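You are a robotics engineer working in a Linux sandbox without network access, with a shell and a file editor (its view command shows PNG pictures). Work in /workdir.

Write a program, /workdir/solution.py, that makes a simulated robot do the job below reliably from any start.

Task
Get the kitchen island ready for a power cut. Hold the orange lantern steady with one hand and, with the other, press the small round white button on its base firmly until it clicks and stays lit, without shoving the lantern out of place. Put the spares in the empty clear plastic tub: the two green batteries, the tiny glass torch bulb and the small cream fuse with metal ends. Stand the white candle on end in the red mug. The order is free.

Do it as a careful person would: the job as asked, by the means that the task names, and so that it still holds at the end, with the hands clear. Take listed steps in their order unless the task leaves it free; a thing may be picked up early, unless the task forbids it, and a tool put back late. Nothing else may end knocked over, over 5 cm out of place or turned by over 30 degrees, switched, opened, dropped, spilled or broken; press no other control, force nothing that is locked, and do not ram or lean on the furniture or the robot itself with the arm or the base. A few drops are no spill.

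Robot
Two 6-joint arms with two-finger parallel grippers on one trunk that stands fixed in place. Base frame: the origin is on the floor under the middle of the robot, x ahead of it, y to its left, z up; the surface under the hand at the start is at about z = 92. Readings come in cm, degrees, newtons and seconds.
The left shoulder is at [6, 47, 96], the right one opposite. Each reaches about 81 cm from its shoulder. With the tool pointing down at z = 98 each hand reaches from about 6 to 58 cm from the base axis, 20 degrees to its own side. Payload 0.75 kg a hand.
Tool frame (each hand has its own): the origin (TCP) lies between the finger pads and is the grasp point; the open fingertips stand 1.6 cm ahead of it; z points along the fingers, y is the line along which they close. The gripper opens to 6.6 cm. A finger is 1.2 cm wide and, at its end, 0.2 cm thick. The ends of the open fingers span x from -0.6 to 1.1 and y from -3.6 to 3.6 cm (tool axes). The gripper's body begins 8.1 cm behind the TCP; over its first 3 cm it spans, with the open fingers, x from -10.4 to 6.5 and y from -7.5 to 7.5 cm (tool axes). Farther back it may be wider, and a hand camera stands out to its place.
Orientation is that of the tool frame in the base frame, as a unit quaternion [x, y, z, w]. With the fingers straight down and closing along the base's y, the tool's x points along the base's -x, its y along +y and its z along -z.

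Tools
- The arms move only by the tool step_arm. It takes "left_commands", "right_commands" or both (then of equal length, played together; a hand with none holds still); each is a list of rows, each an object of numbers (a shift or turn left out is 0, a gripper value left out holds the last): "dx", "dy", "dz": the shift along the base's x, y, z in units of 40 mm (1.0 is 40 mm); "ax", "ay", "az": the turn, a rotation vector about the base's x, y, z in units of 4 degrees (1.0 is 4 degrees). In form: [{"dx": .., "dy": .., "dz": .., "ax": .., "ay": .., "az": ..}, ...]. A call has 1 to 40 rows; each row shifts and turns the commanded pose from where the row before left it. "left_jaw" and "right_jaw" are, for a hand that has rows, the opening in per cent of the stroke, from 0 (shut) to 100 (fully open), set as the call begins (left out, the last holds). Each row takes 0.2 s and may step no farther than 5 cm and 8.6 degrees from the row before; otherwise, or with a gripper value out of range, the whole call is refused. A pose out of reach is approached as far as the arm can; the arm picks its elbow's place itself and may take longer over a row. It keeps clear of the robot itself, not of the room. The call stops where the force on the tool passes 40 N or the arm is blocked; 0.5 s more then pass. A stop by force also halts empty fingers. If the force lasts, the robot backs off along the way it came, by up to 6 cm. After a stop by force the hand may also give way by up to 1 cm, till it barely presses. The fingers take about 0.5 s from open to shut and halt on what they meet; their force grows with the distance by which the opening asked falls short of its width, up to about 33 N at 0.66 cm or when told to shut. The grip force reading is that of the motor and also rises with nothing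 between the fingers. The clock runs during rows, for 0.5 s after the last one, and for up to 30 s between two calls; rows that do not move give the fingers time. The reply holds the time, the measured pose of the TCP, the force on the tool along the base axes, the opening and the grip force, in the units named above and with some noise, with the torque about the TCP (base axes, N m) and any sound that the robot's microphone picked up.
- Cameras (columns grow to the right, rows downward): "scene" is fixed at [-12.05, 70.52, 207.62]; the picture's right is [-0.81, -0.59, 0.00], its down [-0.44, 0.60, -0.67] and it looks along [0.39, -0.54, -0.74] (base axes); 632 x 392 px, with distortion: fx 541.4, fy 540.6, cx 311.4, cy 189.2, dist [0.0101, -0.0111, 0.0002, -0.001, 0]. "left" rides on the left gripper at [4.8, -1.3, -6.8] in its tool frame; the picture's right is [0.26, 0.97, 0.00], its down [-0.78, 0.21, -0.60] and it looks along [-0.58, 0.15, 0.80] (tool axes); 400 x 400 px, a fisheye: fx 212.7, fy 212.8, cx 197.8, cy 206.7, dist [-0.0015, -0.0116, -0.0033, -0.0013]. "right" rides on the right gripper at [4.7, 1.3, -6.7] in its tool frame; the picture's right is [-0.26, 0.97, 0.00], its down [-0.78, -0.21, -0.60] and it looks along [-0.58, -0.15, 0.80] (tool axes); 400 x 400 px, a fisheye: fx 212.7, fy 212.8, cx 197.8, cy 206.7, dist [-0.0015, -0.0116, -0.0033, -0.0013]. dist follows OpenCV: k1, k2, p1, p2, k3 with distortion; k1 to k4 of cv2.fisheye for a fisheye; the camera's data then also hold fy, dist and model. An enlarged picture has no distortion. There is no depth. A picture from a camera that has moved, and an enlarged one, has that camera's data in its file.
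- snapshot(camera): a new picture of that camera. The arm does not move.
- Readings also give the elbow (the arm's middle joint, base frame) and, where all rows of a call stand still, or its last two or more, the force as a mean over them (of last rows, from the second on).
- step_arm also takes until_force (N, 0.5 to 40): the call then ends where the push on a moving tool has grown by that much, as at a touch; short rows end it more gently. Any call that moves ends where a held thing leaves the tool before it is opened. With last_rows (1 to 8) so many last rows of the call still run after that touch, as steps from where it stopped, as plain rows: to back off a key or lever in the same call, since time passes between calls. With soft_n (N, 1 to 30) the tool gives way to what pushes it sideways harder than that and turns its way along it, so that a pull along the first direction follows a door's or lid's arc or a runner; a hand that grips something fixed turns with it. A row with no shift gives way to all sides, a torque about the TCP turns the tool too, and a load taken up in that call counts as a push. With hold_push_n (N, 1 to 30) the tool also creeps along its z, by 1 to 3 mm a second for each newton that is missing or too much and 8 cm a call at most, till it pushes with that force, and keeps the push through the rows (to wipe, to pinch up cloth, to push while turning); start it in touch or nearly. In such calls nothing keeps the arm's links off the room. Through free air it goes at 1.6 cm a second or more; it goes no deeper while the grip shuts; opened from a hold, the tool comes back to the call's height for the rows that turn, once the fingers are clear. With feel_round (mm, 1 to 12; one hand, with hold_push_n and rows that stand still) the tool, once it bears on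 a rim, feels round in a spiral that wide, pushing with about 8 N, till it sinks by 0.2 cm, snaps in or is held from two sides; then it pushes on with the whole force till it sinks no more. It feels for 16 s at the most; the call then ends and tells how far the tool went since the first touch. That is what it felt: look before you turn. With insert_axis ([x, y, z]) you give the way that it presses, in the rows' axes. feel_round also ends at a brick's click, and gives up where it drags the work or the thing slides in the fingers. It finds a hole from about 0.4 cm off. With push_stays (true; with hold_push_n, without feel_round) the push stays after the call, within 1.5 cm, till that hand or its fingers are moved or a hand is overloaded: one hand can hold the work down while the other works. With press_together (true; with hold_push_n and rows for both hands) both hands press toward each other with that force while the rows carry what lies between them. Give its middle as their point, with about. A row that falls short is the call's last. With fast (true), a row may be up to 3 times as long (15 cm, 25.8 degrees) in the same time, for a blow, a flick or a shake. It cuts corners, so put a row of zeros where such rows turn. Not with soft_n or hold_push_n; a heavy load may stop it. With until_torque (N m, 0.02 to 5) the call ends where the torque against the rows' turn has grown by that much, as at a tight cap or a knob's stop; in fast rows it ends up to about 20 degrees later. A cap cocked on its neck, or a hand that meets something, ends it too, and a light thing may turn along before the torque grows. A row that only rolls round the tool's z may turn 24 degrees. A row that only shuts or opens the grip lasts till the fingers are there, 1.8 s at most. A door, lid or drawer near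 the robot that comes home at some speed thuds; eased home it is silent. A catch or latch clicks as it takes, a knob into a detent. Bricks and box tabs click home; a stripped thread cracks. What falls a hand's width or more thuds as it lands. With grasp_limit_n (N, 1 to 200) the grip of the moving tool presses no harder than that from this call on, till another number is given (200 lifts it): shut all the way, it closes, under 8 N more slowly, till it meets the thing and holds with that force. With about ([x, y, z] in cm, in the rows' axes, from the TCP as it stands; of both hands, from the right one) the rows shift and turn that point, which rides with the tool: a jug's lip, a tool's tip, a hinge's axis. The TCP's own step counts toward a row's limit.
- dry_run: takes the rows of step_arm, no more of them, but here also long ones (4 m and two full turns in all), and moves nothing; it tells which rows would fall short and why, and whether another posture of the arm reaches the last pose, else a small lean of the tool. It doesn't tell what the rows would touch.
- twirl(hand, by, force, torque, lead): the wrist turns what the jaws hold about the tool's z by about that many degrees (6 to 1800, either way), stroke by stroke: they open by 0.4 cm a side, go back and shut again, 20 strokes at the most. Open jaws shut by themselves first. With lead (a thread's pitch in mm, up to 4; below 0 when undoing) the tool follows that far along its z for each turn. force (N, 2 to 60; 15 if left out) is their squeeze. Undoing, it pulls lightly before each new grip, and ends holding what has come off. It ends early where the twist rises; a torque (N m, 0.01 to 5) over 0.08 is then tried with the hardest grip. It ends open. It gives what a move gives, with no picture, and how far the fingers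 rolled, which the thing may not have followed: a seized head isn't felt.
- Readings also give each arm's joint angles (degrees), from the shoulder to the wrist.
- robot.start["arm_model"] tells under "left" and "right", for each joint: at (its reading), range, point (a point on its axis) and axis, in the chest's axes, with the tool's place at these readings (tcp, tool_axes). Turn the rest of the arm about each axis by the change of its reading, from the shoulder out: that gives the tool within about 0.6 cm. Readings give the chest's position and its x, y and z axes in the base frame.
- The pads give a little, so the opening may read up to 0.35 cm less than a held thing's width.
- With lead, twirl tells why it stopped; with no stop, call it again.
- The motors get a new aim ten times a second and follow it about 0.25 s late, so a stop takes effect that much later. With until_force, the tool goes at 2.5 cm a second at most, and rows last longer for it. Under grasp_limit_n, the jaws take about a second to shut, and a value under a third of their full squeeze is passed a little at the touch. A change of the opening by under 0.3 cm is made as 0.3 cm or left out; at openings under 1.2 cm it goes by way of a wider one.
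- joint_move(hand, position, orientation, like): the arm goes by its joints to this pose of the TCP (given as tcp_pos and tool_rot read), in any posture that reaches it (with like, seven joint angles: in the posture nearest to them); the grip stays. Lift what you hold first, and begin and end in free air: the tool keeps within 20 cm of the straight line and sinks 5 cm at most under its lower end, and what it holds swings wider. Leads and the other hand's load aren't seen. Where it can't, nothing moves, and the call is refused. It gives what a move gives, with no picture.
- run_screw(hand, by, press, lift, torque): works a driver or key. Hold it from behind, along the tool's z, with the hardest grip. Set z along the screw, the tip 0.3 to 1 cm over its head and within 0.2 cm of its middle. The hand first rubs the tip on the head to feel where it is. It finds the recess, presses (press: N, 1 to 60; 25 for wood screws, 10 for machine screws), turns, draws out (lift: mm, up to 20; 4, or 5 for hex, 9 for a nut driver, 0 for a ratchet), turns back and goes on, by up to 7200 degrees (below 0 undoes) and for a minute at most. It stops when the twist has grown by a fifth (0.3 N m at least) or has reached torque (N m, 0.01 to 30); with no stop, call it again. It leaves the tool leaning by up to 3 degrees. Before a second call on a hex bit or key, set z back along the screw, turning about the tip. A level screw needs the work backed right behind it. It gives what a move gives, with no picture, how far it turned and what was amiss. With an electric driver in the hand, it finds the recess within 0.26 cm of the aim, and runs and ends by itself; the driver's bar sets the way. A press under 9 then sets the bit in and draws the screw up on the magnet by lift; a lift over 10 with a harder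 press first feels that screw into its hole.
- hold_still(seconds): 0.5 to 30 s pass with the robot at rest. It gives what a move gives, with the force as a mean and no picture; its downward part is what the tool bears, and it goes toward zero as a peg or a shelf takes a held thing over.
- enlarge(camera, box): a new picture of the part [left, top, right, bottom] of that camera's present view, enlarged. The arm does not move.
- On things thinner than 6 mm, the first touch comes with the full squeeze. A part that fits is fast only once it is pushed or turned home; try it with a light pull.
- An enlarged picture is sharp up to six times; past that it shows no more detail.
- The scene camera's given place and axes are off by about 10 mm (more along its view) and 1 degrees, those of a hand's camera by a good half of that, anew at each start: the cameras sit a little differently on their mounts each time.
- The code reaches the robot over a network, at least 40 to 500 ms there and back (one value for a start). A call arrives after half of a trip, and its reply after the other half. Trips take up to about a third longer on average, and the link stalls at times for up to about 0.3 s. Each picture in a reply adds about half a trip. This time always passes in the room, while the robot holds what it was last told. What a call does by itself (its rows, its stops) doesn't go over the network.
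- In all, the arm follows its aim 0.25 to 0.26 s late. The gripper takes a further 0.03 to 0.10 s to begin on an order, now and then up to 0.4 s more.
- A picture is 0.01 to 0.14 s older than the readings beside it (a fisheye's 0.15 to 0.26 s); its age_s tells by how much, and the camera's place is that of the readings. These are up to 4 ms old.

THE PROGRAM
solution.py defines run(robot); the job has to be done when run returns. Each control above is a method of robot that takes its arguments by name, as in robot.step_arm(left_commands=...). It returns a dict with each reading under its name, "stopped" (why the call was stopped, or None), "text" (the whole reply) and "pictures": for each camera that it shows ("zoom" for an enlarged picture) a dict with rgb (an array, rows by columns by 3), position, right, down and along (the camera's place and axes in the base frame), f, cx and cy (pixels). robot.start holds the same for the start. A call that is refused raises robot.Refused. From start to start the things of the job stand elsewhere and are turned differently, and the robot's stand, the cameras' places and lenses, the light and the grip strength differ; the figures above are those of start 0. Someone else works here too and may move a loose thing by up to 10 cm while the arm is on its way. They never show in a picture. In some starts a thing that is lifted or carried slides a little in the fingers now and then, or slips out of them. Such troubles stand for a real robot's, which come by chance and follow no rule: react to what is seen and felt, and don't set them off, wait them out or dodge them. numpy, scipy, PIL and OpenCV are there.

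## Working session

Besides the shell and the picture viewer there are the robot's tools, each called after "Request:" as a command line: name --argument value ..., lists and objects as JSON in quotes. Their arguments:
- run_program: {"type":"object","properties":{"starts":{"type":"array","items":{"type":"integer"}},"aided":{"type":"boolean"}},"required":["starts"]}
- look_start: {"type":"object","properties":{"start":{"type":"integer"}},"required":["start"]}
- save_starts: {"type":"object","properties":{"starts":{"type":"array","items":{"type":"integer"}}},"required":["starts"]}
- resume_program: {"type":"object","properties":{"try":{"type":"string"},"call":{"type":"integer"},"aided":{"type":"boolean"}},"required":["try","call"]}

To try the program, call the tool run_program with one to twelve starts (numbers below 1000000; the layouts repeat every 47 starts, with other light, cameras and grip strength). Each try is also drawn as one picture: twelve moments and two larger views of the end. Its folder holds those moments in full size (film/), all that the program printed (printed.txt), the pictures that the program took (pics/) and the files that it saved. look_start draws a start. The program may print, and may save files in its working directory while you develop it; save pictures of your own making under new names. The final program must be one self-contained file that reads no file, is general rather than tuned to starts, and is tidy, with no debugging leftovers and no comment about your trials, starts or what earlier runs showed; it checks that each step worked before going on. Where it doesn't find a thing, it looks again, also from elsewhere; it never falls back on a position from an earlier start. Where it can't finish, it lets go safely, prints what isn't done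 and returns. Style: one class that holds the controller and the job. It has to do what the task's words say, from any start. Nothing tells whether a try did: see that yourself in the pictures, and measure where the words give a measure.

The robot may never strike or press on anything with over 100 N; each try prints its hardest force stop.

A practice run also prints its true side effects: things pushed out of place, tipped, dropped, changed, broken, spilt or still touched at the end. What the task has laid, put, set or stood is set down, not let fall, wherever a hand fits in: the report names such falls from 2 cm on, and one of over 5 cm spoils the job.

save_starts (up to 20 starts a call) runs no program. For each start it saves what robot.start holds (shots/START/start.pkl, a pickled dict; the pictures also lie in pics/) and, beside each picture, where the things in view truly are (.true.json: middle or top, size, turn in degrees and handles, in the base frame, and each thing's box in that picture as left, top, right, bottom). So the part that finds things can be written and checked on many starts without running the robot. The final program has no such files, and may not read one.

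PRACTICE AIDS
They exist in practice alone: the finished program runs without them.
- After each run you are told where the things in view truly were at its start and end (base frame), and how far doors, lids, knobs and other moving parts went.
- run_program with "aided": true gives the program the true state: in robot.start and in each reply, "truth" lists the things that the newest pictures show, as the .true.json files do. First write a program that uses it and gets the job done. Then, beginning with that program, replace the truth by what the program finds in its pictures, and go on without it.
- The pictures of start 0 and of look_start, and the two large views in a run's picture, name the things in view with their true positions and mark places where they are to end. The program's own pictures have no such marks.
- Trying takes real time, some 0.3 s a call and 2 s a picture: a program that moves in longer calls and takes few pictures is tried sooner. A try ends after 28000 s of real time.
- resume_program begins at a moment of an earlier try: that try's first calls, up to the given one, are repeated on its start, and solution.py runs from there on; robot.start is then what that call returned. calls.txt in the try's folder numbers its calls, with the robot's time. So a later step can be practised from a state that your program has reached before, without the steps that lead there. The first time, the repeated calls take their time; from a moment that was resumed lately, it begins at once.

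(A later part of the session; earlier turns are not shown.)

```bash
cd /workdir; wc -l src/*.py dev/*.py; cat dev/build.sh; cat src/00_head.py src/10_geom.py
```

```text
    41 src/00_head.py
   230 src/10_geom.py
   255 src/20_views.py
   110 src/30_things.py
   201 src/35_find.py
   255 src/40_ctrl.py
   196 src/50_see.py
    86 src/60_track.py
    54 src/70_carry.py
     4 src/99_run.py
    12 dev/aid.py
    30 dev/aims.py
    56 dev/ba0.py
    24 dev/ba1.py
    64 dev/base.py
    26 dev/data.py
    22 dev/evalfind.py
    54 dev/exp_lantern1.py
    32 dev/feas.py
    19 dev/grip.py
    39 dev/harness.py
  1432 dev/job.py
    15 dev/lant.py
    12 dev/lastpics.py
    12 dev/montage.py
    12 dev/reach.py
    66 dev/reg0.py
    17 dev/rel.py
    22 dev/showsurvey.py
    19 dev/stiff.py
    16 dev/tab.py
     9 dev/truth.py
  3442 total
#!/bin/bash
cat /workdir/src/[0-9]*.py > /workdir/dev/job.py && python3 -m py_compile /workdir/dev/job.py
"""Gets the kitchen island ready for a power cut.

The scene camera's pictures are joined into a chart of the worktop's grain.
Each hand picture is matched to that chart, which tells where the hand truly
is. Things are found by fitting simple solids to their colours and edges, and
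every move is planned against those solids.

Lengths are in cm, angles in degrees and forces in N, all in the base frame.
"""
from types import SimpleNamespace

import cv2
import numpy as np
from scipy.optimize import least_squares, minimize
from scipy.spatial.transform import Rotation

TOP = 92.0                              # height of the worktop
UP = np.array([0.0, 0.0, 1.0])
DOWN = np.diag([-1.0, 1.0, -1.0])       # the tool, pointing straight down
CELL = 0.12                             # size of a cell of the chart
CHART_LOW = np.array([20.0, -80.0])
CHART_SHAPE = (600, 1320)
WORK_LOW, WORK_HIGH = np.array([28.0, -62.0]), np.array([74.0, 60.0])
FREE_DEPTH = 28.0                       # of the worktop's front strip, which holds only the job's things

STROKE = 6.6                            # full opening of a gripper
TIP = np.array([0.25, 0.0, 1.6])        # middle of the fingertips, tool frame
TIP_HALF_WIDTH = 0.5
JOINT_SPREAD = np.array([1.5, 1.0, 1.0, 4.0, 1.5, 2.0])    # likely errors of the joints' readings
STIFFNESS = np.array([6.0, 2.6, 7.0, 1.2, 0.9, 0.4])       # of the joints, N m a degree
POSE_SPREAD = np.array([0.2, 0.2, 0.2, 0.5, 0.5, 0.5])     # likely errors of the pose once those are known

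BAR = 26.2                              # height of the lantern's handle
BUTTON = np.array([0.0, -6.6, 4.5])     # middle of the button's face, lantern frame
TUB_STRAIGHT, TUB_CORNER, TUB_HEIGHT = 3.7, 2.2, 7.0
TUB_FLOOR, MUG_FLOOR = 0.2, 0.6
LANTERN_WEIGHT = 5.8


class Setback(Exception):
    """A step did not work and may be tried afresh."""


# ---------------------------------------------------------------- geometry

def unit(v):
    v = np.asarray(v, float)
    return v / (np.linalg.norm(v, axis=-1, keepdims=True) + 1e-12)


def length(v):
    return np.sqrt(np.einsum("...i,...i", v, v))


def turn(vector):
    """The rotation matrix of a rotation vector."""
    return Rotation.from_rotvec(vector, degrees=True).as_matrix()


def turn_between(start, end):
    """The rotation vector that takes one orientation to another."""
    return Rotation.from_matrix(end @ np.swapaxes(start, -1, -2)).as_rotvec(degrees=True)


def about(axis, angle):
    """Rotation matrices about the x (0), y (1) or z (2) axis."""
    angle = np.radians(angle)
    i, j = (axis + 1) % 3, (axis + 2) % 3
    matrix = np.zeros(np.shape(angle) + (3, 3))
    matrix[..., axis, axis] = 1
    matrix[..., i, i] = matrix[..., j, j] = np.cos(angle)
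    matrix[..., j, i] = np.sin(angle)
    matrix[..., i, j] = -np.sin(angle)
    return matrix


def heading(angle):
    return about(2, angle)[..., 0]


def bearing(v):
    return np.degrees(np.arctan2(v[..., 1], v[..., 0]))


def wrap(angle):
    return (angle + 180) % 360 - 180


def frame(z, y):
    """Tool orientations that point along z and close as nearly as may be along y."""
    z = unit(z)
    x = unit(np.cross(y, z))
    return np.stack(np.broadcast_arrays(x, np.cross(z, x), z), axis=-1)


def at_height(point, height):
    return np.array([point[0], point[1], TOP + height])


def ring(centre, axis, radius, count=24):
    a = unit(np.cross(axis, UP if abs(unit(axis)[2]) < 0.9 else [1.0, 0, 0]))
    b = np.cross(unit(axis), a)
    angle = np.linspace(0, 2 * np.pi, count, endpoint=False)[:, None]
    return centre + radius * (a * np.cos(angle) + b * np.sin(angle))


# -------------------------------------------------------------- kinematics

def make_arm(name, start):
    """An arm's dimensions and state. Mirrored joints are given a common sense."""
    model = start["arm_model"][name]
    joints = [i for i, (low, high) in enumerate(model["range"]) if high > low]
    points, axes = np.array(model["point"])[joints], np.array(model["axis"])[joints]
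    shoulder, elbow, wrist, tcp = points[1], points[2], points[4], np.array(model["tcp"])
    sense = np.ones(6)
    sense[[0, 3, 5]] = np.sign([axes[0] @ UP, axes[3] @ (wrist - elbow), axes[5] @ (tcp - wrist)])
    q = np.array(model["at"])[joints] * sense
    lean = np.degrees(np.arctan2((elbow - shoulder) @ heading(q[0]), (elbow - shoulder)[2]))
    limits = np.sort(np.array(model["range"])[joints] * sense[:, None], axis=1)
    return SimpleNamespace(
        name=name, joints=joints, sense=sense, low=limits[:, 0], high=limits[:, 1],
        shoulder=shoulder + start["chest position"], crook=lean - q[1],
        links=length([elbow - shoulder, wrist - elbow, tcp - wrist]),
        way=np.ones(6), friction=np.full(6, 0.8), aim=None, burden=np.zeros(3),
        offsets=np.zeros(6), slip=np.zeros(6), fixes=[], lens=None, lens_axes=None, lens_error=np.zeros(3),
        opening=STROKE, held=None, way_out=None)


def chain(arm, q):
    """Elbow, wrist and TCP positions, and the forearm's and the tool's orientations."""
    q = np.asarray(q, float)
    swing = about(2, q[..., 0])
    elbow = arm.shoulder + arm.links[0] * (swing @ about(1, q[..., 1] + arm.crook))[..., 2]
    forearm = swing @ about(1, q[..., 1] + q[..., 2]) @ about(2, q[..., 3])
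    wrist = elbow + arm.links[1] * forearm[..., 2]
    tool = forearm @ about(1, q[..., 4]) @ about(2, q[..., 5])
    return elbow, wrist, wrist + arm.links[2] * tool[..., 2], forearm, tool


def forward(arm, q):
    _, _, tcp, _, tool = chain(arm, q)
    return tcp, tool


def inverse(arm, tcp, tool, branch):
    """Joint angles for tool poses; branch is the sign of the wrist's bend."""
    upper, lower, hand = arm.links
    reach = tcp - hand * tool[..., 2] - arm.shoulder
    span = length(reach)
    bend = np.arccos(np.clip((span ** 2 - upper ** 2 - lower ** 2) / (2 * upper * lower), -1, 1))
    lean = np.arccos(reach[..., 2] / span) - np.arctan2(lower * np.sin(bend), upper + lower * np.cos(bend))
    swing, lean, bend = bearing(reach), np.degrees(lean), np.degrees(bend)
    rest = np.swapaxes(about(2, swing) @ about(1, lean + bend), -1, -2) @ tool
    roll = np.arctan2(branch * rest[..., 1, 2], branch * rest[..., 0, 2])
    pitch = branch * np.arccos(np.clip(rest[..., 2, 2], -1, 1))
    spin = np.arctan2(branch * rest[..., 2, 1], -branch * rest[..., 2, 0])
    return np.stack([swing, lean - arm.crook, bend + arm.crook, *np.degrees([roll, pitch, spin])], axis=-1)


def comfort(arm, q):
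    """Degrees to the nearest joint limit or singular posture; negative if there is none to spare."""
    motor = q - arm.offsets
    limits = np.minimum(motor - arm.low - 4, arm.high - 4 - motor).min(axis=-1)
    elbow = np.minimum(q[..., 2] - arm.crook - 27, 150 - q[..., 2])
    return np.minimum(limits, np.minimum(elbow, np.abs(q[..., 4]) - 11))


def joint_torques(arm, q, force):
    """The torques (N m) with which the fingertips exert a force."""
    elbow, wrist, tcp, forearm, tool = chain(arm, q)
    across = about(2, q[0])[:, 1]
    axes = np.array([UP, across, across, forearm[:, 2], forearm[:, 1], tool[:, 2]])
    levers = tcp + tool @ TIP - np.array([arm.shoulder, arm.shoulder, elbow, wrist, wrist, wrist])
    return np.cross(axes, levers) @ force / 100


def trail(arm, q, way):
    """How far the aim has to lead each joint that moves forward (way 1) or backward (-1)."""
    reach = length((chain(arm, q)[1] - arm.shoulder)[:2])
    return way * arm.friction * [0.2, 0.14 + 0.018 * reach, 0.45, 0.3, 0.3, 0.3] - [0, 0.3 + 0.018 * reach, 0.3, 0, 0.1, 0]


# -------------------------------------------------------------- collisions

def hand_spheres(arm, opening):
    """Spheres (x, y, z, radius) in the tool frame that cover the hand."""
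    side = 1 if arm.shoulder[1] < 0 else -1
    spheres = [(0, 0, -20, 4.0), (0, 0, -15.5, 3.8), (-1, 0, -11.5, 3.3), (-5, 0, -11.3, 2.2),
               (-8.2, 0, -11, 3.2), (5.2, 1.45 * side, -7.6, 1.4), (3.3, 1.45 * side, -8.1, 0.8)]
    spheres += [(x, y, -8.5, 1.45) for x in (-1.2, 1.2) for y in np.linspace(-6.4, 6.4, 7)]
    for back, radius in ((0.15, 0.15), (0.7, 0.26), (1.4, 0.4), (2.3, 0.58), (3.5, 0.82), (5.0, 1.12), (7.0, 1.3)):
        spread = min(TIP_HALF_WIDTH + 0.35 * back, 2.8) - radius
        middle = TIP[0] * max(0.0, 1 - back / 7)
        spheres += [(middle + x, sign * (opening / 2 + radius), TIP[2] - back, radius)
                    for x in (-spread, 0, spread) for sign in (-1, 1)]
    return np.array(spheres, float)


def arm_spheres(arm, q, opening, load=None):
    """Centres and radii of the spheres that cover an arm, its hand and the load, given as spheres in the tool frame."""
    elbow, wrist, tcp, _, tool = chain(arm, q)
    local = hand_spheres(arm, opening)
    if load is not None:
        local = np.vstack([local, load])
    hand = tcp[..., None, :] + local[:, :3] @ np.swapaxes(tool, -1, -2)
    links = [arm.shoulder + (elbow - arm.shoulder) * t for t in (0.6, 0.8, 1.0)]
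    links += [elbow + (wrist - elbow) * t for t in (0.17, 0.33, 0.5, 0.67, 0.83)]
    centres = np.concatenate([np.stack(links, axis=-2), hand], axis=-2)
    return centres, np.r_[np.full(len(links), 3.8), local[:, 3]]


def box_distance(a, b):
    """Signed distance from a rectangle, given how far a point lies beyond each pair of sides."""
    return np.hypot(np.maximum(a, 0), np.maximum(b, 0)) + np.minimum(np.maximum(a, b), 0)


def cylinder(start, end, radius):
    """A cylinder with flat ends, as a distance function."""
    axis, middle, half = unit(end - start), (start + end) / 2, length(end - start) / 2

    def distance(p):
        along = (p - middle) @ axis
        return box_distance(length(p - middle - along[..., None] * axis) - radius, np.abs(along) - half)
    return distance


def rod(start, end, radius):
    """A rod with round ends, as a distance function."""
    def distance(p):
        along = np.clip(np.sum((p - start) * (end - start), axis=-1) / (length(end - start) ** 2 + 1e-9), 0, 1)
        return length(p - start - along[..., None] * (end - start)) - radius
    return distance


MAST = rod(np.array([-3.0, 0, TOP]), np.array([-3.0, 0, 200]), 9.0)


def worktop(p):
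    return p[..., 2] - TOP


def eased(solid, point):
    """A solid that gives way round a point where the fingertips are meant to come close."""
    return lambda p: solid(p) + 1.5 * np.exp(-(length(p - point) / 3) ** 4)


def clearance(centres, radii, solids):
    """The least gap between sets of spheres and any of the solids."""
    gap = np.full(centres.shape[:-2], 8.0)
    for solid in solids:
        if centres.size and solid(centres[..., ::9, :]).min() < 22:
            gap = np.minimum(gap, (solid(centres) - radii).min(axis=-1))
    return gap


def arm_solids(arm, q):
    """An arm at rest, as solids for the other one to avoid."""
    elbow, wrist, tcp, _, tool = chain(arm, q)
    half = arm.opening / 2 + 1
    rods = [((0, 0, -20), (0, 0, -11.5), 4.0), ((-3, 0, -11), (-8.2, 0, -11), 3.2),
            ((0, -6, -8.5), (0, 6, -8.5), 2.7), ((0, 0, -8), (5.2, 0, -7.6), 2.9),
            ((0, -half, -4.5), (0, half, -4.5), 3.0), ((0, -half, 0.3), (0, half, 0.3), 1.4)]
    return ([rod(arm.shoulder, elbow, 4.5), rod(elbow, wrist, 4.0)]
            + [rod(tcp + tool @ start, tcp + tool @ end, radius) for start, end, radius in rods])


def own_gap(arm, q, centres, radii):
    """The gap between a hand, with its load, and the links of its own arm."""
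    elbow, wrist = (point[..., None, :] for point in chain(arm, q)[:2])
    links = [rod(elbow, wrist, 2.8), rod(arm.shoulder, elbow, 4.0), rod(arm.shoulder - 12 * UP, arm.shoulder, 9.0)]
    return clearance(centres[..., 11:, :], radii[11:], links)
```

```bash
cd /workdir; cat src/20_views.py src/30_things.py
```

```text
# ------------------------------------------------------- cameras and chart

def make_view(picture):
    """A picture with its camera; seen marks the pixels that show the room."""
    rgb = picture["rgb"]
    return SimpleNamespace(
        rgb=rgb, seen=np.ones(rgb.shape[:2], np.uint8), cues={}, white=None,
        position=np.array(picture["position"], float),
        axes=Rotation.from_matrix(np.stack([picture[a] for a in ("right", "down", "along")], 1)).as_matrix(),
        focal=np.array([picture["f"], picture.get("fy", picture["f"])]),
        centre=np.array([picture["cx"], picture["cy"]]),
        model=picture.get("model"), dist=picture.get("dist"))


def moved(view, change):
    """The view with its camera shifted and turned."""
    return SimpleNamespace(**{**vars(view), "position": view.position + change[:3],
                              "axes": turn(change[3:]) @ view.axes})


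def project(view, points):
    x, y, z = np.moveaxis((points - view.position) @ view.axes, -1, 0)
    k = view.dist
    if view.model == "fisheye":
        off = np.hypot(x, y) + 1e-9
        angle = np.minimum(np.arctan2(off, z), 1.5)
        a2 = angle ** 2
        scale = angle * (1 + a2 * (k[0] + a2 * (k[1] + a2 * (k[2] + a2 * k[3])))) / off
        x, y = x * scale, y * scale
    else:
        x, y = x / np.maximum(z, 0.1), y / np.maximum(z, 0.1)
        if view.model == "radial":
            r2 = np.minimum(x * x + y * y, 2)
            scale = 1 + r2 * (k[0] + r2 * (k[1] + r2 * k[4]))
            x, y = (x * scale + 2 * k[2] * x * y + k[3] * (r2 + 2 * x * x),
                    y * scale + k[2] * (r2 + 2 * y * y) + 2 * k[3] * x * y)
    return view.centre + view.focal * np.stack([x, y], axis=-1)


def sample(image, pixels):
    """An image's values at some pixels; zero outside it."""
    count = pixels.size // 2
    grid = np.resize(np.clip(pixels, -9, 9999).astype(np.float32), (count // 256 + 1, 256, 2))
    values = cv2.remap(image.astype(np.float32, copy=False), grid, None, cv2.INTER_LINEAR)
    return values.reshape((-1,) + image.shape[2:])[:count].reshape(pixels.shape[:-1] + image.shape[2:])


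def blur(image, sigma):
    return cv2.GaussianBlur(image.astype(np.float32, copy=False), (0, 0), sigma)


def masked_blur(image, mask, sigma):
    return blur(image * mask, sigma) / (blur(mask, sigma) + 1e-3)


def grow(mask, radius):
    """A mask widened by some pixels, or narrowed if the radius is negative."""
    kernel = cv2.getStructuringElement(cv2.MORPH_ELLIPSE, (2 * abs(radius) + 1,) * 2)
    return (cv2.dilate if radius > 0 else cv2.erode)(mask.astype(np.uint8), kernel)


def paint(canvas, pixels, value):
    """Fills the convex outline of some pixels."""
    hull = cv2.convexHull(np.round(np.clip(pixels, -3000, 3000) * 16).astype(np.int32))
    cv2.fillConvexPoly(canvas, hull, value, cv2.LINE_8, 4)


def finger_outline(side, opening):
    """Points along the edges of one finger, in the tool frame."""
    back = np.linspace(0, 7.5, 16)
    spread = np.minimum(TIP_HALF_WIDTH + 0.36 * back, 2.9)
    middle = TIP[0] * (1 - back / 7.5)
    faces = (0.05 * back, np.minimum(0.15 + 0.43 * back, 2.7))
    return np.vstack([np.stack([middle + edge * spread, side * (opening / 2 + face), TIP[2] - back], 1)
                      for edge in (-1, 1) for face in faces])


def plane_grid(low, shape, height=0.0, cell=CELL):
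    x, y = np.meshgrid(*(low[i] + cell * np.arange(shape[i]) for i in (0, 1)), indexing="ij")
    return np.stack([x, y, np.full_like(x, TOP + height)], axis=-1)


def footprint(view, slope=2.2):
    """The window of the chart that a view shows well, its points, pixels and valid cells."""
    coarse = plane_grid(CHART_LOW, np.array(CHART_SHAPE) // 12, cell=12 * CELL)

    def shown(points):
        pixels, ray = project(view, points), points - view.position
        return pixels, (sample(view.seen, pixels) > 0.99) & (length(ray[..., :2]) < -slope * ray[..., 2])

    cells = 12 * np.argwhere(shown(coarse)[1])
    if len(cells) < 8:
        return None
    low, high = np.maximum(cells.min(0) - 12, 0), np.minimum(cells.max(0) + 12, CHART_SHAPE)
    points = plane_grid(CHART_LOW + CELL * low, high - low)
    return (slice(low[0], high[0]), slice(low[1], high[1])), points, *shown(points)


def worktop_colour(view):
    """The colour of the worktop in a view: the commonest bright, greyish one on its plane."""
    points = plane_grid(WORK_LOW, (WORK_HIGH - WORK_LOW).astype(int) * 2, cell=0.5)
    pixels = project(view, points)
    colours = sample(view.rgb, pixels)[sample(view.seen, pixels) > 0.99]
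    if len(colours) < 200:
        colours = view.rgb[view.seen > 0].astype(float)
    level = colours.mean(1)
    grey = np.ptp(colours, axis=1) < 0.33 * level + 1
    if grey.sum() < 50:
        return np.full(3, 170.0)
    return np.median(colours[grey & (level > 0.72 * np.percentile(level[grey], 85))], axis=0)


def tones(view):
    """Per pixel and relative to the worktop: log brightness, log red/green and log green/blue."""
    if "tones" not in view.cues:
        logs = np.log((view.rgb + np.float32(6)) / (view.white + 6).astype(np.float32))
        view.cues["tones"] = np.stack([np.log(np.exp(logs).mean(2)), logs[..., 0] - logs[..., 1],
                                       logs[..., 1] - logs[..., 2]], axis=-1)
    return view.cues["tones"]


def grain(view):
    """The worktop's grain as seen from above: window, points, pixels, pattern and valid cells."""
    found = footprint(view)
    if found is None:
        return None
    window, points, pixels, valid = found
    tone = sample(tones(view), pixels)
    soft = blur(tone, 1.5)
    valid = grow(valid & (soft[..., 0] > -0.85) & (length(soft[..., 1:]) < 0.17), -2).astype(np.float32)
    detail = masked_blur(tone[..., 0], valid, 1.2) - masked_blur(tone[..., 0], valid, 5)
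    strength = np.sqrt(masked_blur(detail ** 2, valid, 12) + 5e-5)
    return window, points, pixels, np.clip(detail / strength, -2, 2) * valid, valid


def match_grain(chart, view, search, half):
    """Finds patches of a view in the chart. Gives where they seem to lie, where they do, and their number."""
    found = grain(view)
    if found is None:
        return np.zeros((0, 3)), np.zeros((0, 3)), 0
    window, points, _, pattern, valid = found
    padded = cv2.copyMakeBorder(chart, *[search + half] * 4, cv2.BORDER_CONSTANT, value=0)
    usable = cv2.blur(valid * (chart[window] != 0), (2 * half,) * 2, borderType=cv2.BORDER_CONSTANT) > 0.65
    usable[:half], usable[-half:], usable[:, :half], usable[:, -half:] = False, False, False, False
    stride = int(np.clip(np.sqrt(usable.sum() / 220), half // 2, 40))
    tried = stride * np.argwhere(usable[::stride, ::stride])
    seems, lies = [], []
    for i, j in tried:
        patch = pattern[i - half:i + half, j - half:j + half]
        row, col, size = i + window[0].start, j + window[1].start, 2 * (search + half)
        fit = cv2.matchTemplate(padded[row:row + size, col:col + size], patch, cv2.TM_CCORR)
        a, b = np.unravel_index(fit.argmax(), fit.shape)
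        if 0 < min(a, b) and max(a, b) < 2 * search and fit[a, b] > 0.3 * np.sum(patch ** 2):
            fine = [(low - high) / (2 * (low - 2 * peak + high) - 1e-9)
                    for low, peak, high in (fit[a - 1:a + 2, b], fit[a, b - 1:b + 2])]
            seems.append(points[i, j])
            lies.append(points[i, j] + CELL * np.array([a - search + fine[0], b - search + fine[1], 0]))
    return np.array(seems), np.array(lies), len(tried)


def register(chart, view, doubt):
    """Corrects a hand camera's pose by the chart, or gives None if the match is poor.

    doubt is how many times the usual error the pose may be off.
    """
    change, spread = np.zeros(6), doubt * np.array([0.5, 0.5, 0.5, 1.0, 1.0, 1.0])
    for search, half, tolerance in ((int(20 * doubt), 18, 0.2 + 0.1 * doubt), (9, 13, 0.2), (4, 13, 0.15)):
        guess = moved(view, change)
        seems, lies, tried = match_grain(chart, guess, search, half)
        if len(seems) < 10:
            return None
        agree = cv2.findHomography(seems[:, :2], lies[:, :2], cv2.RANSAC, tolerance, maxIters=6000)[1].ravel() > 0
        if agree.sum() < 10:
            return None
        points, pixels = lies[agree], project(guess, seems[agree])
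        change = least_squares(lambda c: np.r_[(project(moved(view, c), points) - pixels).ravel() / 1.5, c / spread],
                               change, loss="soft_l1", f_scale=0.5).x
    fixed = moved(view, change)
    misfit = np.median(length(project(fixed, points) - pixels))
    if len(points) < max(14, 0.45 * tried) or misfit > 1.5 or np.abs(change / spread).max() > 5:
        return None
    fixed.points, fixed.pixels = points, pixels
    return fixed


def finger_corners(opening):
    """The corners of both fingertips that face the hand camera, in the tool frame."""
    return np.array([TIP + [TIP_HALF_WIDTH, side * (opening / 2 + 0.1), 0] for side in (-1, 1)])


def camera_offset(views, opening):
    """How far a hand camera sits from its given place, judged by where it sees the open fingertips.

    The views are given in the tool frame. Only the fingers are dark in all of them.
    """
    level = np.max([tones(view)[..., 0] for view in views], axis=0)
    level = cv2.resize(np.exp(np.minimum(level, 0)), None, fx=4, fy=4, interpolation=cv2.INTER_CUBIC)
    view, corners, found = views[0], finger_corners(opening), []
    blobs = cv2.connectedComponents(grow(grow(level < 0.55, -3), 3))[1]
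    for side, corner in zip((-1, 1), corners):
        expected = project(view, corner)
        edges = unit(project(view, corner + np.array([[-1, 0, 0], [0.36, 0.43 * side, -1]])) - expected)
        rows, cols = np.nonzero(blobs)
        pixels = (np.stack([cols, rows], 1) - 1.5) / 4
        labels = blobs[rows, cols]
        body = length(pixels - project(view, corner + [0, 0.9 * side, -2.5])) < 45
        if not body.any():
            return None
        pixels = pixels[(labels == np.bincount(labels[body]).argmax()) & (length(pixels - expected) < 60)]
        if not len(pixels):
            return None
        ahead = pixels @ -unit(edges.sum(0))
        found.append(pixels[ahead > ahead.max() - 0.3].mean(0))
    fit = least_squares(lambda shift: (project(view, corners - shift) - found).ravel(), np.zeros(3))
    return fit.x if np.abs(fit.fun).max() < 2.5 and length(fit.x) < 2.2 else None


def front_edge(chart):
    """The x of the worktop's edge that faces the robot."""
    covered = (chart != 0).mean(axis=1)
    fullest = np.argmax(np.convolve(covered, np.ones(41), "same"))
    return CHART_LOW[0] + CELL * np.flatnonzero(np.r_[True, covered[:fullest] < 0.55 * covered[fullest]])[-1]


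def spaced(low, high, size):
    """Where to begin pieces of a size so that they cover a range and overlap a little."""
    count = max(1, int(np.ceil((high - low - 0.06 * size) / (0.94 * size))))
    return np.linspace(low, high - size, count) if count > 1 else [(low + high - size) / 2]


def mosaic(tiles, whole):
    """Joins enlargements of one camera, evening out their exposure by its whole picture."""
    focal = tiles[0].focal
    corners = np.array([(corner - tile.centre) / tile.focal * focal for tile in tiles
                        for corner in (np.zeros(2), np.array(tile.rgb.shape[1::-1]))])
    centre, size = -corners.min(0), tuple(np.ptp(corners, axis=0).astype(int).tolist())
    total, weight = np.zeros(size[::-1] + (3,), np.float32), np.zeros(size[::-1], np.float32)
    for tile in tiles:
        rows, cols = tile.rgb.shape[:2]
        pixels = np.stack(np.meshgrid(np.arange(8, cols, 8), np.arange(8, rows, 8)), axis=-1).astype(float)
        rays = np.dstack([(pixels - tile.centre) / tile.focal, np.ones(pixels.shape[:2])]) @ tile.axes.T
        own, wanted = sample(blur(tile.rgb, 2), pixels), sample(whole.rgb, project(whole, tile.position + 100 * rays))
        usable = (own.min(2) > 40) & (own.max(2) < 245) & (wanted.min(2) > 40)
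        gain = np.median(wanted[usable] / own[usable], axis=0) if usable.sum() > 20 else np.ones(3)
        scale = focal / tile.focal
        warp = np.c_[np.diag(scale), centre - scale * tile.centre]
        inside = np.minimum.outer(np.minimum(np.arange(rows), np.arange(rows)[::-1]),
                                  np.minimum(np.arange(cols), np.arange(cols)[::-1]))
        share = cv2.warpAffine(np.clip(inside - 2, 0, 20).astype(np.float32), warp, size)
        total += share[..., None] * cv2.warpAffine((tile.rgb * gain).astype(np.float32), warp, size, flags=cv2.INTER_CUBIC)
        weight += share
    return SimpleNamespace(**{**vars(tiles[0]), "centre": centre, "seen": (weight > 0).astype(np.uint8),
                              "rgb": np.clip(total / np.maximum(weight, 1e-6)[..., None], 0, None)})


# ------------------------------------------------------------------ things

# Each kind of thing as cylinders (from, to, radius) in its own frame, whose origin is on the worktop.
SHAPES = {
    "lantern": [((0, 0, 0), (0, 0, 11.2), 6.0), ((0, 0, 19.4), (0, 0, 20.6), 5.4), ((0, 0, 11), (0, 0, 21.3), 4.4),
                ((0, 0, 21), (0, 0, 22.1), 2.2), ((-4.6, 0, BAR), (4.6, 0, BAR), 0.55),
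                ((-4.1, 0, 21), (-4.1, 0, BAR), 0.55), ((4.1, 0, 21), (4.1, 0, BAR), 0.55),
                ((7, 0, 2), (7, 0, 8.5), 0.9), ((7.4, 0, 2.6), (10.9, 0, 2.6), 1.05)],
    "mug": [((0, 0, 0), (0, 0, 9), 3.9), ((5.6, 0, 1.5), (5.6, 0, 8.2), 2.2)],
    "tub": [((0, 0, 0), (0, 0, TUB_HEIGHT), TUB_STRAIGHT + TUB_CORNER)],
    "battery": [((0, 0, 0), (0, 0, 6), 1.7)],
    "lying battery": [((-3, 0, 1.7), (3, 0, 1.7), 1.7)],
    "fuse": [((-2.5, 0, 0.7), (2.5, 0, 0.7), 0.7)],
    "bulb": [((-1.4, 0, 0.6), (1.4, 0, 0.6), 0.6)],
    "candle": [((-8, 0, 1.05), (8, 0, 1.05), 1.05)],
    "standing candle": [((0, 0, 0), (0, 0, 17.5), 1.5)],
}

# How each kind is gripped: its width, the opening on the way to it and the force.
GRIPS = {"lantern": (1.0, 3.8, 200), "battery": (3.4, 5.6, 200), "lying battery": (3.4, 5.2, 200),
         "fuse": (1.4, 3.0, 20), "bulb": (1.1, 2.7, 7), "candle": (2.1, 3.6, 200)}


def make_thing(kind, centre, yaw=0.0, score=0.0):
    return SimpleNamespace(kind=kind, centre=np.array(centre, float), yaw=float(yaw), score=score, home=False)


def on(thing, points):
    """Points of a thing's own frame, in the base frame."""
    return thing.centre + np.asarray(points, float) @ about(2, thing.yaw).T


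def tub_walls(tub):
    def distance(p):
        x, y, z = np.moveaxis((p - tub.centre) @ about(2, tub.yaw), -1, 0)
        side = box_distance(np.abs(x) - TUB_STRAIGHT, np.abs(y) - TUB_STRAIGHT) - TUB_CORNER + 0.05 * (TUB_HEIGHT - z)
        return box_distance(np.abs(side) - 0.15, z - TUB_HEIGHT)
    return distance


def thing_solids(thing):
    if thing.kind == "tub":
        return [tub_walls(thing)]
    return [cylinder(*on(thing, [start, end]), radius) for start, end, radius in SHAPES[thing.kind]]


def thing_spheres(kind):
    """Centres, in its own frame, and radii of spheres that fill a kind of thing."""
    centres, radii = [], []
    for start, end, radius in SHAPES[kind]:
        start, end = np.array([start, end], float)
        inset = unit(end - start) * min(0.6 * radius, length(end - start) / 2)
        count = int(length(end - start) / radius / 1.5) + 1 + (length(end - start) > 2 * radius)
        centres += list(np.linspace(start + inset, end - inset, count))
        radii += [radius] * count
    return np.array(centres), np.array(radii)


def room_for(kind, origins, facings, solids):
    """The gap that a kind of thing leaves to some solids at each of some poses."""
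    centres, radii = thing_spheres(kind)
    return clearance(origins[..., None, :] + centres @ np.swapaxes(facings, -1, -2), radii, solids)


def back_of_worktop(edge):
    """Where glasses and dishes stand, and the tall machines behind them, as one solid."""
    def distance(p):
        depth, height = p[..., 0] - edge, p[..., 2] - TOP
        return np.minimum(box_distance(FREE_DEPTH - depth, height - 10), box_distance(FREE_DEPTH + 14 - depth, height - 45))
    return distance


def grasps(kind, random, count):
    """Random grasps in a thing's own frame: the TCPs, the tool's orientations and what each costs."""
    def drawn(limit):
        return random.uniform(-limit, limit, count)

    tools = DOWN @ about(2, 180 * random.integers(0, 2, count))
    if kind == "battery":
        tools = about(2, drawn(180)) @ about(1, drawn(55)) @ tools
        points, depths, costs = np.array([0, 0, 4.6]), np.full(count, 1.1), 1.5 * np.abs(tools[:, 2, 0])
    elif kind == "lantern":
        tools = about(0, drawn(100)) @ about(1, drawn(75)) @ tools
        points, depths, costs = np.array([0, 0, BAR]), np.full(count, 1.3), 1.5 * np.abs(tools[:, 2, 1])
    else:
        radius, opening = SHAPES[kind][0][2], GRIPS[kind][1]
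        tools = about(0, drawn(22) * np.abs(drawn(1))) @ about(1, drawn(50)) @ tools
        points = np.c_[(kind == "candle") * (4.5 + drawn(1.2)), np.zeros(count), np.full(count, radius)]
        spare = radius - 0.1 - (opening / 2 + 0.2) * np.abs(tools[:, 2, 1])
        depths = np.minimum((spare - TIP_HALF_WIDTH * np.abs(tools[:, 2, 0])) / -tools[:, 2, 2], 1.2)
        costs = np.where(spare > 0.1, 6 * np.abs(tools[:, 2, 1]) + np.abs(tools[:, 2, 0]), np.inf)
    return points + depths[:, None] * tools[..., 2] - tools @ TIP, tools, costs


def presses(lantern, random, count):
    """Random poses of a shut hand with its tip on the button: the TCPs, the orientations and what each costs."""
    inward = heading(lantern.yaw + 90)
    tools = frame(inward + random.normal(0, 0.7, (count, 3)), random.normal(size=(count, 3)))
    push = inward @ tools
    tip_first = (push[:, 2] > 0.15 + np.abs(push[:, :2]) @ [0.36, 0.43]) & (tools[:, 2, 2] < 0)
    costs = 5 * (1 - push[:, 2]) + 6 * np.maximum(-push[:, 0], 0)
    return on(lantern, BUTTON) - touch_points(tools, inward), tools, np.where(tip_first, costs, np.inf)


def touch_points(tools, way):
    """From the TCP to where a shut hand first touches what it moves toward."""
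    leading = TIP + [TIP_HALF_WIDTH, 0.15, 0] * np.clip(2 * way @ tools, -1, 1)
    return np.einsum("...ij,...j", tools, leading)
```

```bash
cd /workdir; cat src/35_find.py
```

```text
# ---------------------------------------------------------- finding things

def ramp(value, low, high):
    return np.clip((value - low) / (high - low), 0, 1)


# How much a pixel has of each colour, from its log brightness, red/green and green/blue.
COLOURS = {
    "orange": lambda level, red, yellow: ramp(red, 0.22, 0.48) * ramp(yellow, 0.02, 0.25) * ramp(level, -1.9, -1.3),
    "red": lambda level, red, yellow: ramp(red, 0.15, 0.55) * ramp(yellow - 0.2 * red, 0.12, -0.08),
    "green": lambda level, red, yellow: ramp(red, -0.12, -0.4),
    "black": lambda level, red, yellow: ramp(level, -0.6, -1.5) * ramp(np.hypot(red, yellow), 0.7, 0.3),
    "brass": lambda level, red, yellow: ramp(yellow - 0.4 * level, 0.15, 0.6) * ramp(red, 0.65, 0.45) * ramp(red, -0.25, -0.05),
    "cream": lambda level, red, yellow: ramp(yellow, 0.0, 0.16) * ramp(level, -0.35, -0.05) * ramp(red, 0.35, 0.2),
    "white": lambda level, red, yellow: 3 * ramp(level, -0.15, 0.7) * ramp(np.hypot(red, yellow), 0.35, 0.2),
    "pale": lambda level, red, yellow: ramp(red, 0.45, 0.22) * ramp(level, -1.5, -1.0),
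    "wood": lambda level, red, yellow: ramp(red, 0.08, 0.22) * ramp(red, 0.55, 0.4) * ramp(yellow, 0.1, 0.27) * ramp(level, -1.3, -0.9),
    "haze": lambda level, red, yellow: 2.5 * ramp(red + yellow, 0.08, -0.17) * ramp(np.hypot(red, yellow), 0.4, 0.25)
    * ramp(level, -0.9, -0.6),
}

# How each kind looks, as cylinders (colour, weight, from, to, radius) in its own frame.
LOOKS = {
    "lantern": [("orange", 3, (0, 0, 19.4), (0, 0, 20.4), 5.3), ("orange", 3, (0, 0, 0.2), (0, 0, 10.6), 5.95),
                ("black", 1, (-3, 0, BAR), (3, 0, BAR), 0.5), ("black", 0.5, (-4.1, 0, 21), (-4.1, 0, 25.4), 0.5),
                ("black", 0.5, (4.1, 0, 21), (4.1, 0, 25.4), 0.5), ("wood", 0.7, (8.1, 0, 2.6), (10.9, 0, 2.6), 1.0),
                ("pale", 0.3, (7.2, 0, 3.6), (7.2, 0, 8), 0.5), ("pale", 0.7, (0, -6, 4.5), BUTTON, 0.95)],
    "mug": [("red", 4, (0, 0, 0.3), (0, 0, 9), 3.85), ("red", 0.5, (4.4, 0, 7.5), (6.8, 0, 7.5), 0.55),
            ("red", 0.5, (7.2, 0, 3), (7.2, 0, 7), 0.5)],
    "tub": [("haze", 1, (0, 0, 0.3), (0, 0, TUB_HEIGHT), TUB_CORNER - 0.15)],
    "battery": [("green", 3, (0, 0, 0), (0, 0, 5.9), 1.68), ("pale", 0.5, (0, 0, 5.9), (0, 0, 6.1), 0.45)],
    "lying battery": [("green", 1, (-2.95, 0, 1.7), (2.95, 0, 1.7), 1.68)],
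    "fuse": [("brass", 1, (1.4, 0, 0.7), (2.5, 0, 0.7), 0.68), ("brass", 1, (-2.5, 0, 0.7), (-1.4, 0, 0.7), 0.68),
             ("cream", 1.5, (-1.4, 0, 0.7), (1.4, 0, 0.7), 0.7)],
    "bulb": [("brass", 1.5, (-1.4, 0, 0.45), (-0.2, 0, 0.45), 0.46), ("white", 1, (0, 0, 0.6), (1.15, 0, 0.6), 0.52)],
    "candle": [("white", 3, (-8, 0, 1.05), (8, 0, 1.05), 1.03), ("white", 1, (-8, 0, 1.05), (-6.5, 0, 1.05), 1.03),
               ("white", 1, (6.5, 0, 1.05), (8, 0, 1.05), 1.03)],
}
LOOKS["button"] = LOOKS["lantern"][-1:]

# The least likeness that counts as a find.
ENOUGH = {"lantern": 0.4, "mug": 0.28, "tub": 0.36, "battery": 0.27, "lying battery": 0.4, "fuse": 0.33,
          "bulb": 0.46, "candle": 0.55, "button": 0.45}


def colour_map(view, colour):
    """Per pixel: how much it has of a colour, and whether it shows the room."""
    if colour not in view.cues:
        view.cues[colour] = np.dstack([COLOURS[colour](*np.moveaxis(tones(view), -1, 0)), view.seen]).astype(np.float32)
    return view.cues[colour]


def silhouette(start, end, radius, eyes, straight):
    """Points on a cylinder's outline as each eye sees it, the ways out of it there, and their shares of it.

    With straight, the cylinder is widened to a box with round corners.
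    """
    axis, middle, size = unit(end - start), (start + end) / 2, length(end - start)
    along = ((eyes - middle) @ axis)[:, None, None]
    aside = (eyes - middle)[:, None] - along * axis
    front = unit(aside)
    side = np.cross(axis, front)
    half = np.arccos(np.minimum((radius + straight) / length(aside)[..., None], 1))
    arc = np.linspace(-1, 1, 25 if straight else 13)[1::2, None]
    count = int(np.clip(size / radius, 2, 6))
    pieces = []
    for sign in (-1, 1):
        faces = sign * along > size / 2
        span = np.where(faces, np.pi - half, half)
        angle = np.pi * faces + span * arc
        spokes = np.cos(angle) * front + np.sin(angle) * side
        pieces.append((sign * size / 2 * axis, spokes, np.cross(axis, spokes) * (radius + straight) * 2 * span / len(arc)))
        spokes = np.repeat(np.cos(half) * front + sign * np.sin(half) * side, count, axis=1)
        pieces.append((np.linspace(-size / 2, size / 2, 2 * count + 1)[1::2, None] * axis, spokes,
                       np.broadcast_to(axis * size / count * (half > 0), spokes.shape)))
    offsets = np.hstack([shift + radius * spokes + straight * np.clip(2 * spokes, -1, 1) for shift, spokes, _ in pieces])
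    across = np.cross(np.hstack([piece[2] for piece in pieces]), unit(middle + offsets - eyes[:, None]))
    shares = length(across)
    return (middle + offsets, unit(across) * np.sign(np.sum(across * offsets, axis=-1, keepdims=True)),
            shares / (shares.sum(1, keepdims=True) + 1e-9))


def contrast(view, part, origins, facings, slack, straight=0.0):
    """For poses of a part: its colour's contrast across its outline, and how much of that the view shows."""
    colour, _, start, end, radius = part
    eyes = np.einsum("ni,nij->nj", view.position - origins, facings)
    points, outward, shares = silhouette(np.array(start, float), np.array(end, float), radius, eyes, straight)
    pixel = length(eyes - start)[:, None, None] / view.focal[0]
    step = np.minimum(np.maximum(slack, 1.5 * pixel), 0.8 * (radius + straight))
    inner, outer = (sample(colour_map(view, colour), project(view, origins[:, None] + ends @ np.swapaxes(facings, 1, 2)))
                    for ends in (points - step * outward, points + np.maximum(step, slack) * outward))
    shown = shares * inner[..., 1] * outer[..., 1] * np.minimum(0.3 * (radius + straight) / pixel[..., 0], 1)
    return np.sum(shown * np.clip(inner[..., 0] - outer[..., 0], -1, 1), axis=1), shown.sum(1)


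def likeness(kind, views, origins, facings, slack):
    """How well a kind of thing at some poses fits the views, from 0 to 1."""
    score = 0
    for part in LOOKS[kind]:
        fits, shown = np.array([contrast(view, part, origins, facings, slack, TUB_STRAIGHT * (kind == "tub"))
                                for view in views]).swapaxes(0, 1)
        trust = 0.3 + np.clip(fits / (shown + 0.05), 0, 1)
        score += part[1] * np.sum(trust * fits, axis=0) / np.maximum(np.sum(trust * shown, axis=0), 0.5)
    return score / sum(part[1] for part in LOOKS[kind])


def size_of(kind):
    """The radius of a kind's main part, and how far its parts stand out from its middle."""
    if kind == "tub":
        return TUB_STRAIGHT, TUB_STRAIGHT + TUB_CORNER
    return LOOKS[kind][0][4], max(length(np.array(end[:2], float)) for part in LOOKS[kind] for end in part[2:4]) + 0.5


def climb(score, spread, slack, finest, random):
    """Finds the small change that scores best, by drawing changes round the best ones so far."""
    change = np.zeros(len(spread))
    for share in (1, 0.75, 0.55, 0.4, 0.3, 0.2):
        changes = change + share * np.array(spread) * random.normal(size=(150, len(spread)))
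        scores = score(changes, max(share * slack, finest))
        weights = np.exp(50 * (scores - scores.max()))
        change = weights @ changes / weights.sum()
    return change, float(score(change[None], 1.5 * finest)[0])


def settle(thing, views, spread, random, free_height=False):
    """The thing at the pose nearby that fits the views best."""
    kind, (radius, extent) = thing.kind, size_of(thing.kind)
    middle = on(thing, LOOKS[kind][0][2:4]).mean(0)
    views = [view for view in views if unit(middle - view.position) @ view.axes[:, 2] > 0.3]
    if not views:
        return make_thing(kind, thing.centre, thing.yaw)
    spreads = [3 if kind == "candle" else 1, 1, free_height, 0 if kind in ("battery", "button") else 57 / extent]
    change, score = climb(
        lambda c, slack: likeness(kind, views, on(thing, c[:, :3]), about(2, thing.yaw + c[:, 3]), slack) - 0.01 * c[:, 2] ** 2,
        spread * np.array(spreads), 0.6 * spread, min(0.2 * radius, 0.3), random)
    return make_thing(kind, on(thing, change[:3]), wrap(thing.yaw + change[3]), score)


def likeliest(kind, views, low, high, free, random):
    """The best fit of a kind of thing in a part of the worktop, or None; free tells which spots to try."""
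    colour, _, start, end, _ = LOOKS[kind][0]
    radius, extent = size_of(kind)
    cell, core = min(0.7 * radius, 1.2), (np.array(start) + end) / 2
    spots = plane_grid(low, ((high - low) / cell).astype(int) + 1, core[2], cell)
    values = np.array([sample(colour_map(view, colour), project(view, spots)) for view in views])
    amount = np.sum(values[..., 0] * values[..., 1], axis=0) / (values[..., 1].sum(0) + 0.5)
    strength = (blur(amount, 0.4 * radius / cell) - 0.8 * blur(amount, 2 * radius / cell))[free(spots)]
    yaws = np.linspace(0, 360, int(np.clip(4 * extent / cell, 1, 24)), endpoint=False)
    cores = spots[free(spots)][np.argsort(-strength)[:int(2500 * cell ** -1.5 / len(yaws))]]

    def turned(cores, yaws, slack):
        origins, yaws = (cores[:, None] - about(2, yaws) @ core).reshape(-1, 3), np.tile(yaws, len(cores))
        return origins, yaws, likeness(kind, views, origins, about(2, yaws), slack)

    found = []
    origins, yaws, scores = turned(cores, yaws, 0.8 * cell) if len(cores) else (None, None, np.zeros(1))
    while len(found) < 6 and scores.max() > 0.1:
        best = scores.argmax()
        thing = settle(make_thing(kind, origins[best], yaws[best]), views, 0.7 * cell, random)
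        scores[length(origins - origins[best]) < 1.5 * radius + 0.3 * extent] = 0
        rivals = turned(on(thing, [core]), thing.yaw + np.arange(0, 360, 7.5), 0.5 * cell)
        best = rivals[2].argmax()
        found += [thing, settle(make_thing(kind, rivals[0][best], rivals[1][best]), views, 0.3 * cell, random)]
    return max(found, key=lambda thing: thing.score, default=None)


def facing_evidence(lantern, views):
    """How surely the views show the lantern's crank and button on this side rather than the opposite one."""
    facings, evidence = about(2, lantern.yaw + np.array([0, 180])), np.zeros(2)
    for part in LOOKS["lantern"][-3:]:
        for view in views:
            fits, shown = contrast(view, part, np.array([lantern.centre] * 2), facings, 0.35)
            toward = unit(view.position - lantern.centre - facings @ part[3]) * (facings @ unit(np.multiply(part[3], [1, 1, 0])))
            evidence += part[1] * (fits - 0.35 * shown) * ramp(toward.sum(1), 0.1, 0.3)
    return evidence[0] - evidence[1]


def hiding(view, things):
    """A view in which what some things cover counts as unseen."""
    seen = view.seen.copy()
    for thing in things:
        for start, end, radius in SHAPES[thing.kind]:
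            ends = on(thing, [start, end])
            rims = np.vstack([ring(tip, ends[1] - ends[0], radius + 0.2) for tip in ends])
            if (unit(rims - view.position) @ view.axes[:, 2]).min() > 0:
                paint(seen, project(view, rims), 0)
    return SimpleNamespace(**{**vars(view), "seen": seen, "cues": {"tones": tones(view)}})


def wick_contrast(view, tip, outward):
    """How clearly a view shows a thin line that stands out from a candle's end."""
    across = unit(np.cross(outward, tip - view.position))
    along, aside = np.linspace(0.05, 0.6, 12)[:, None, None], np.linspace(-0.6, 0.6, 41)[:, None]
    lines = []
    for shift in np.linspace(-0.6, 0.3, 7):
        level = sample(tones(view)[..., 0], project(view, tip + (along + shift) * outward + aside * across))
        left, right = level[:, 4:-4] - level[:, :-8], level[:, 4:-4] - level[:, 8:]
        lines.append(np.median(np.abs(left + right) - np.abs(left - right), axis=0).max())
    return max(lines)
```

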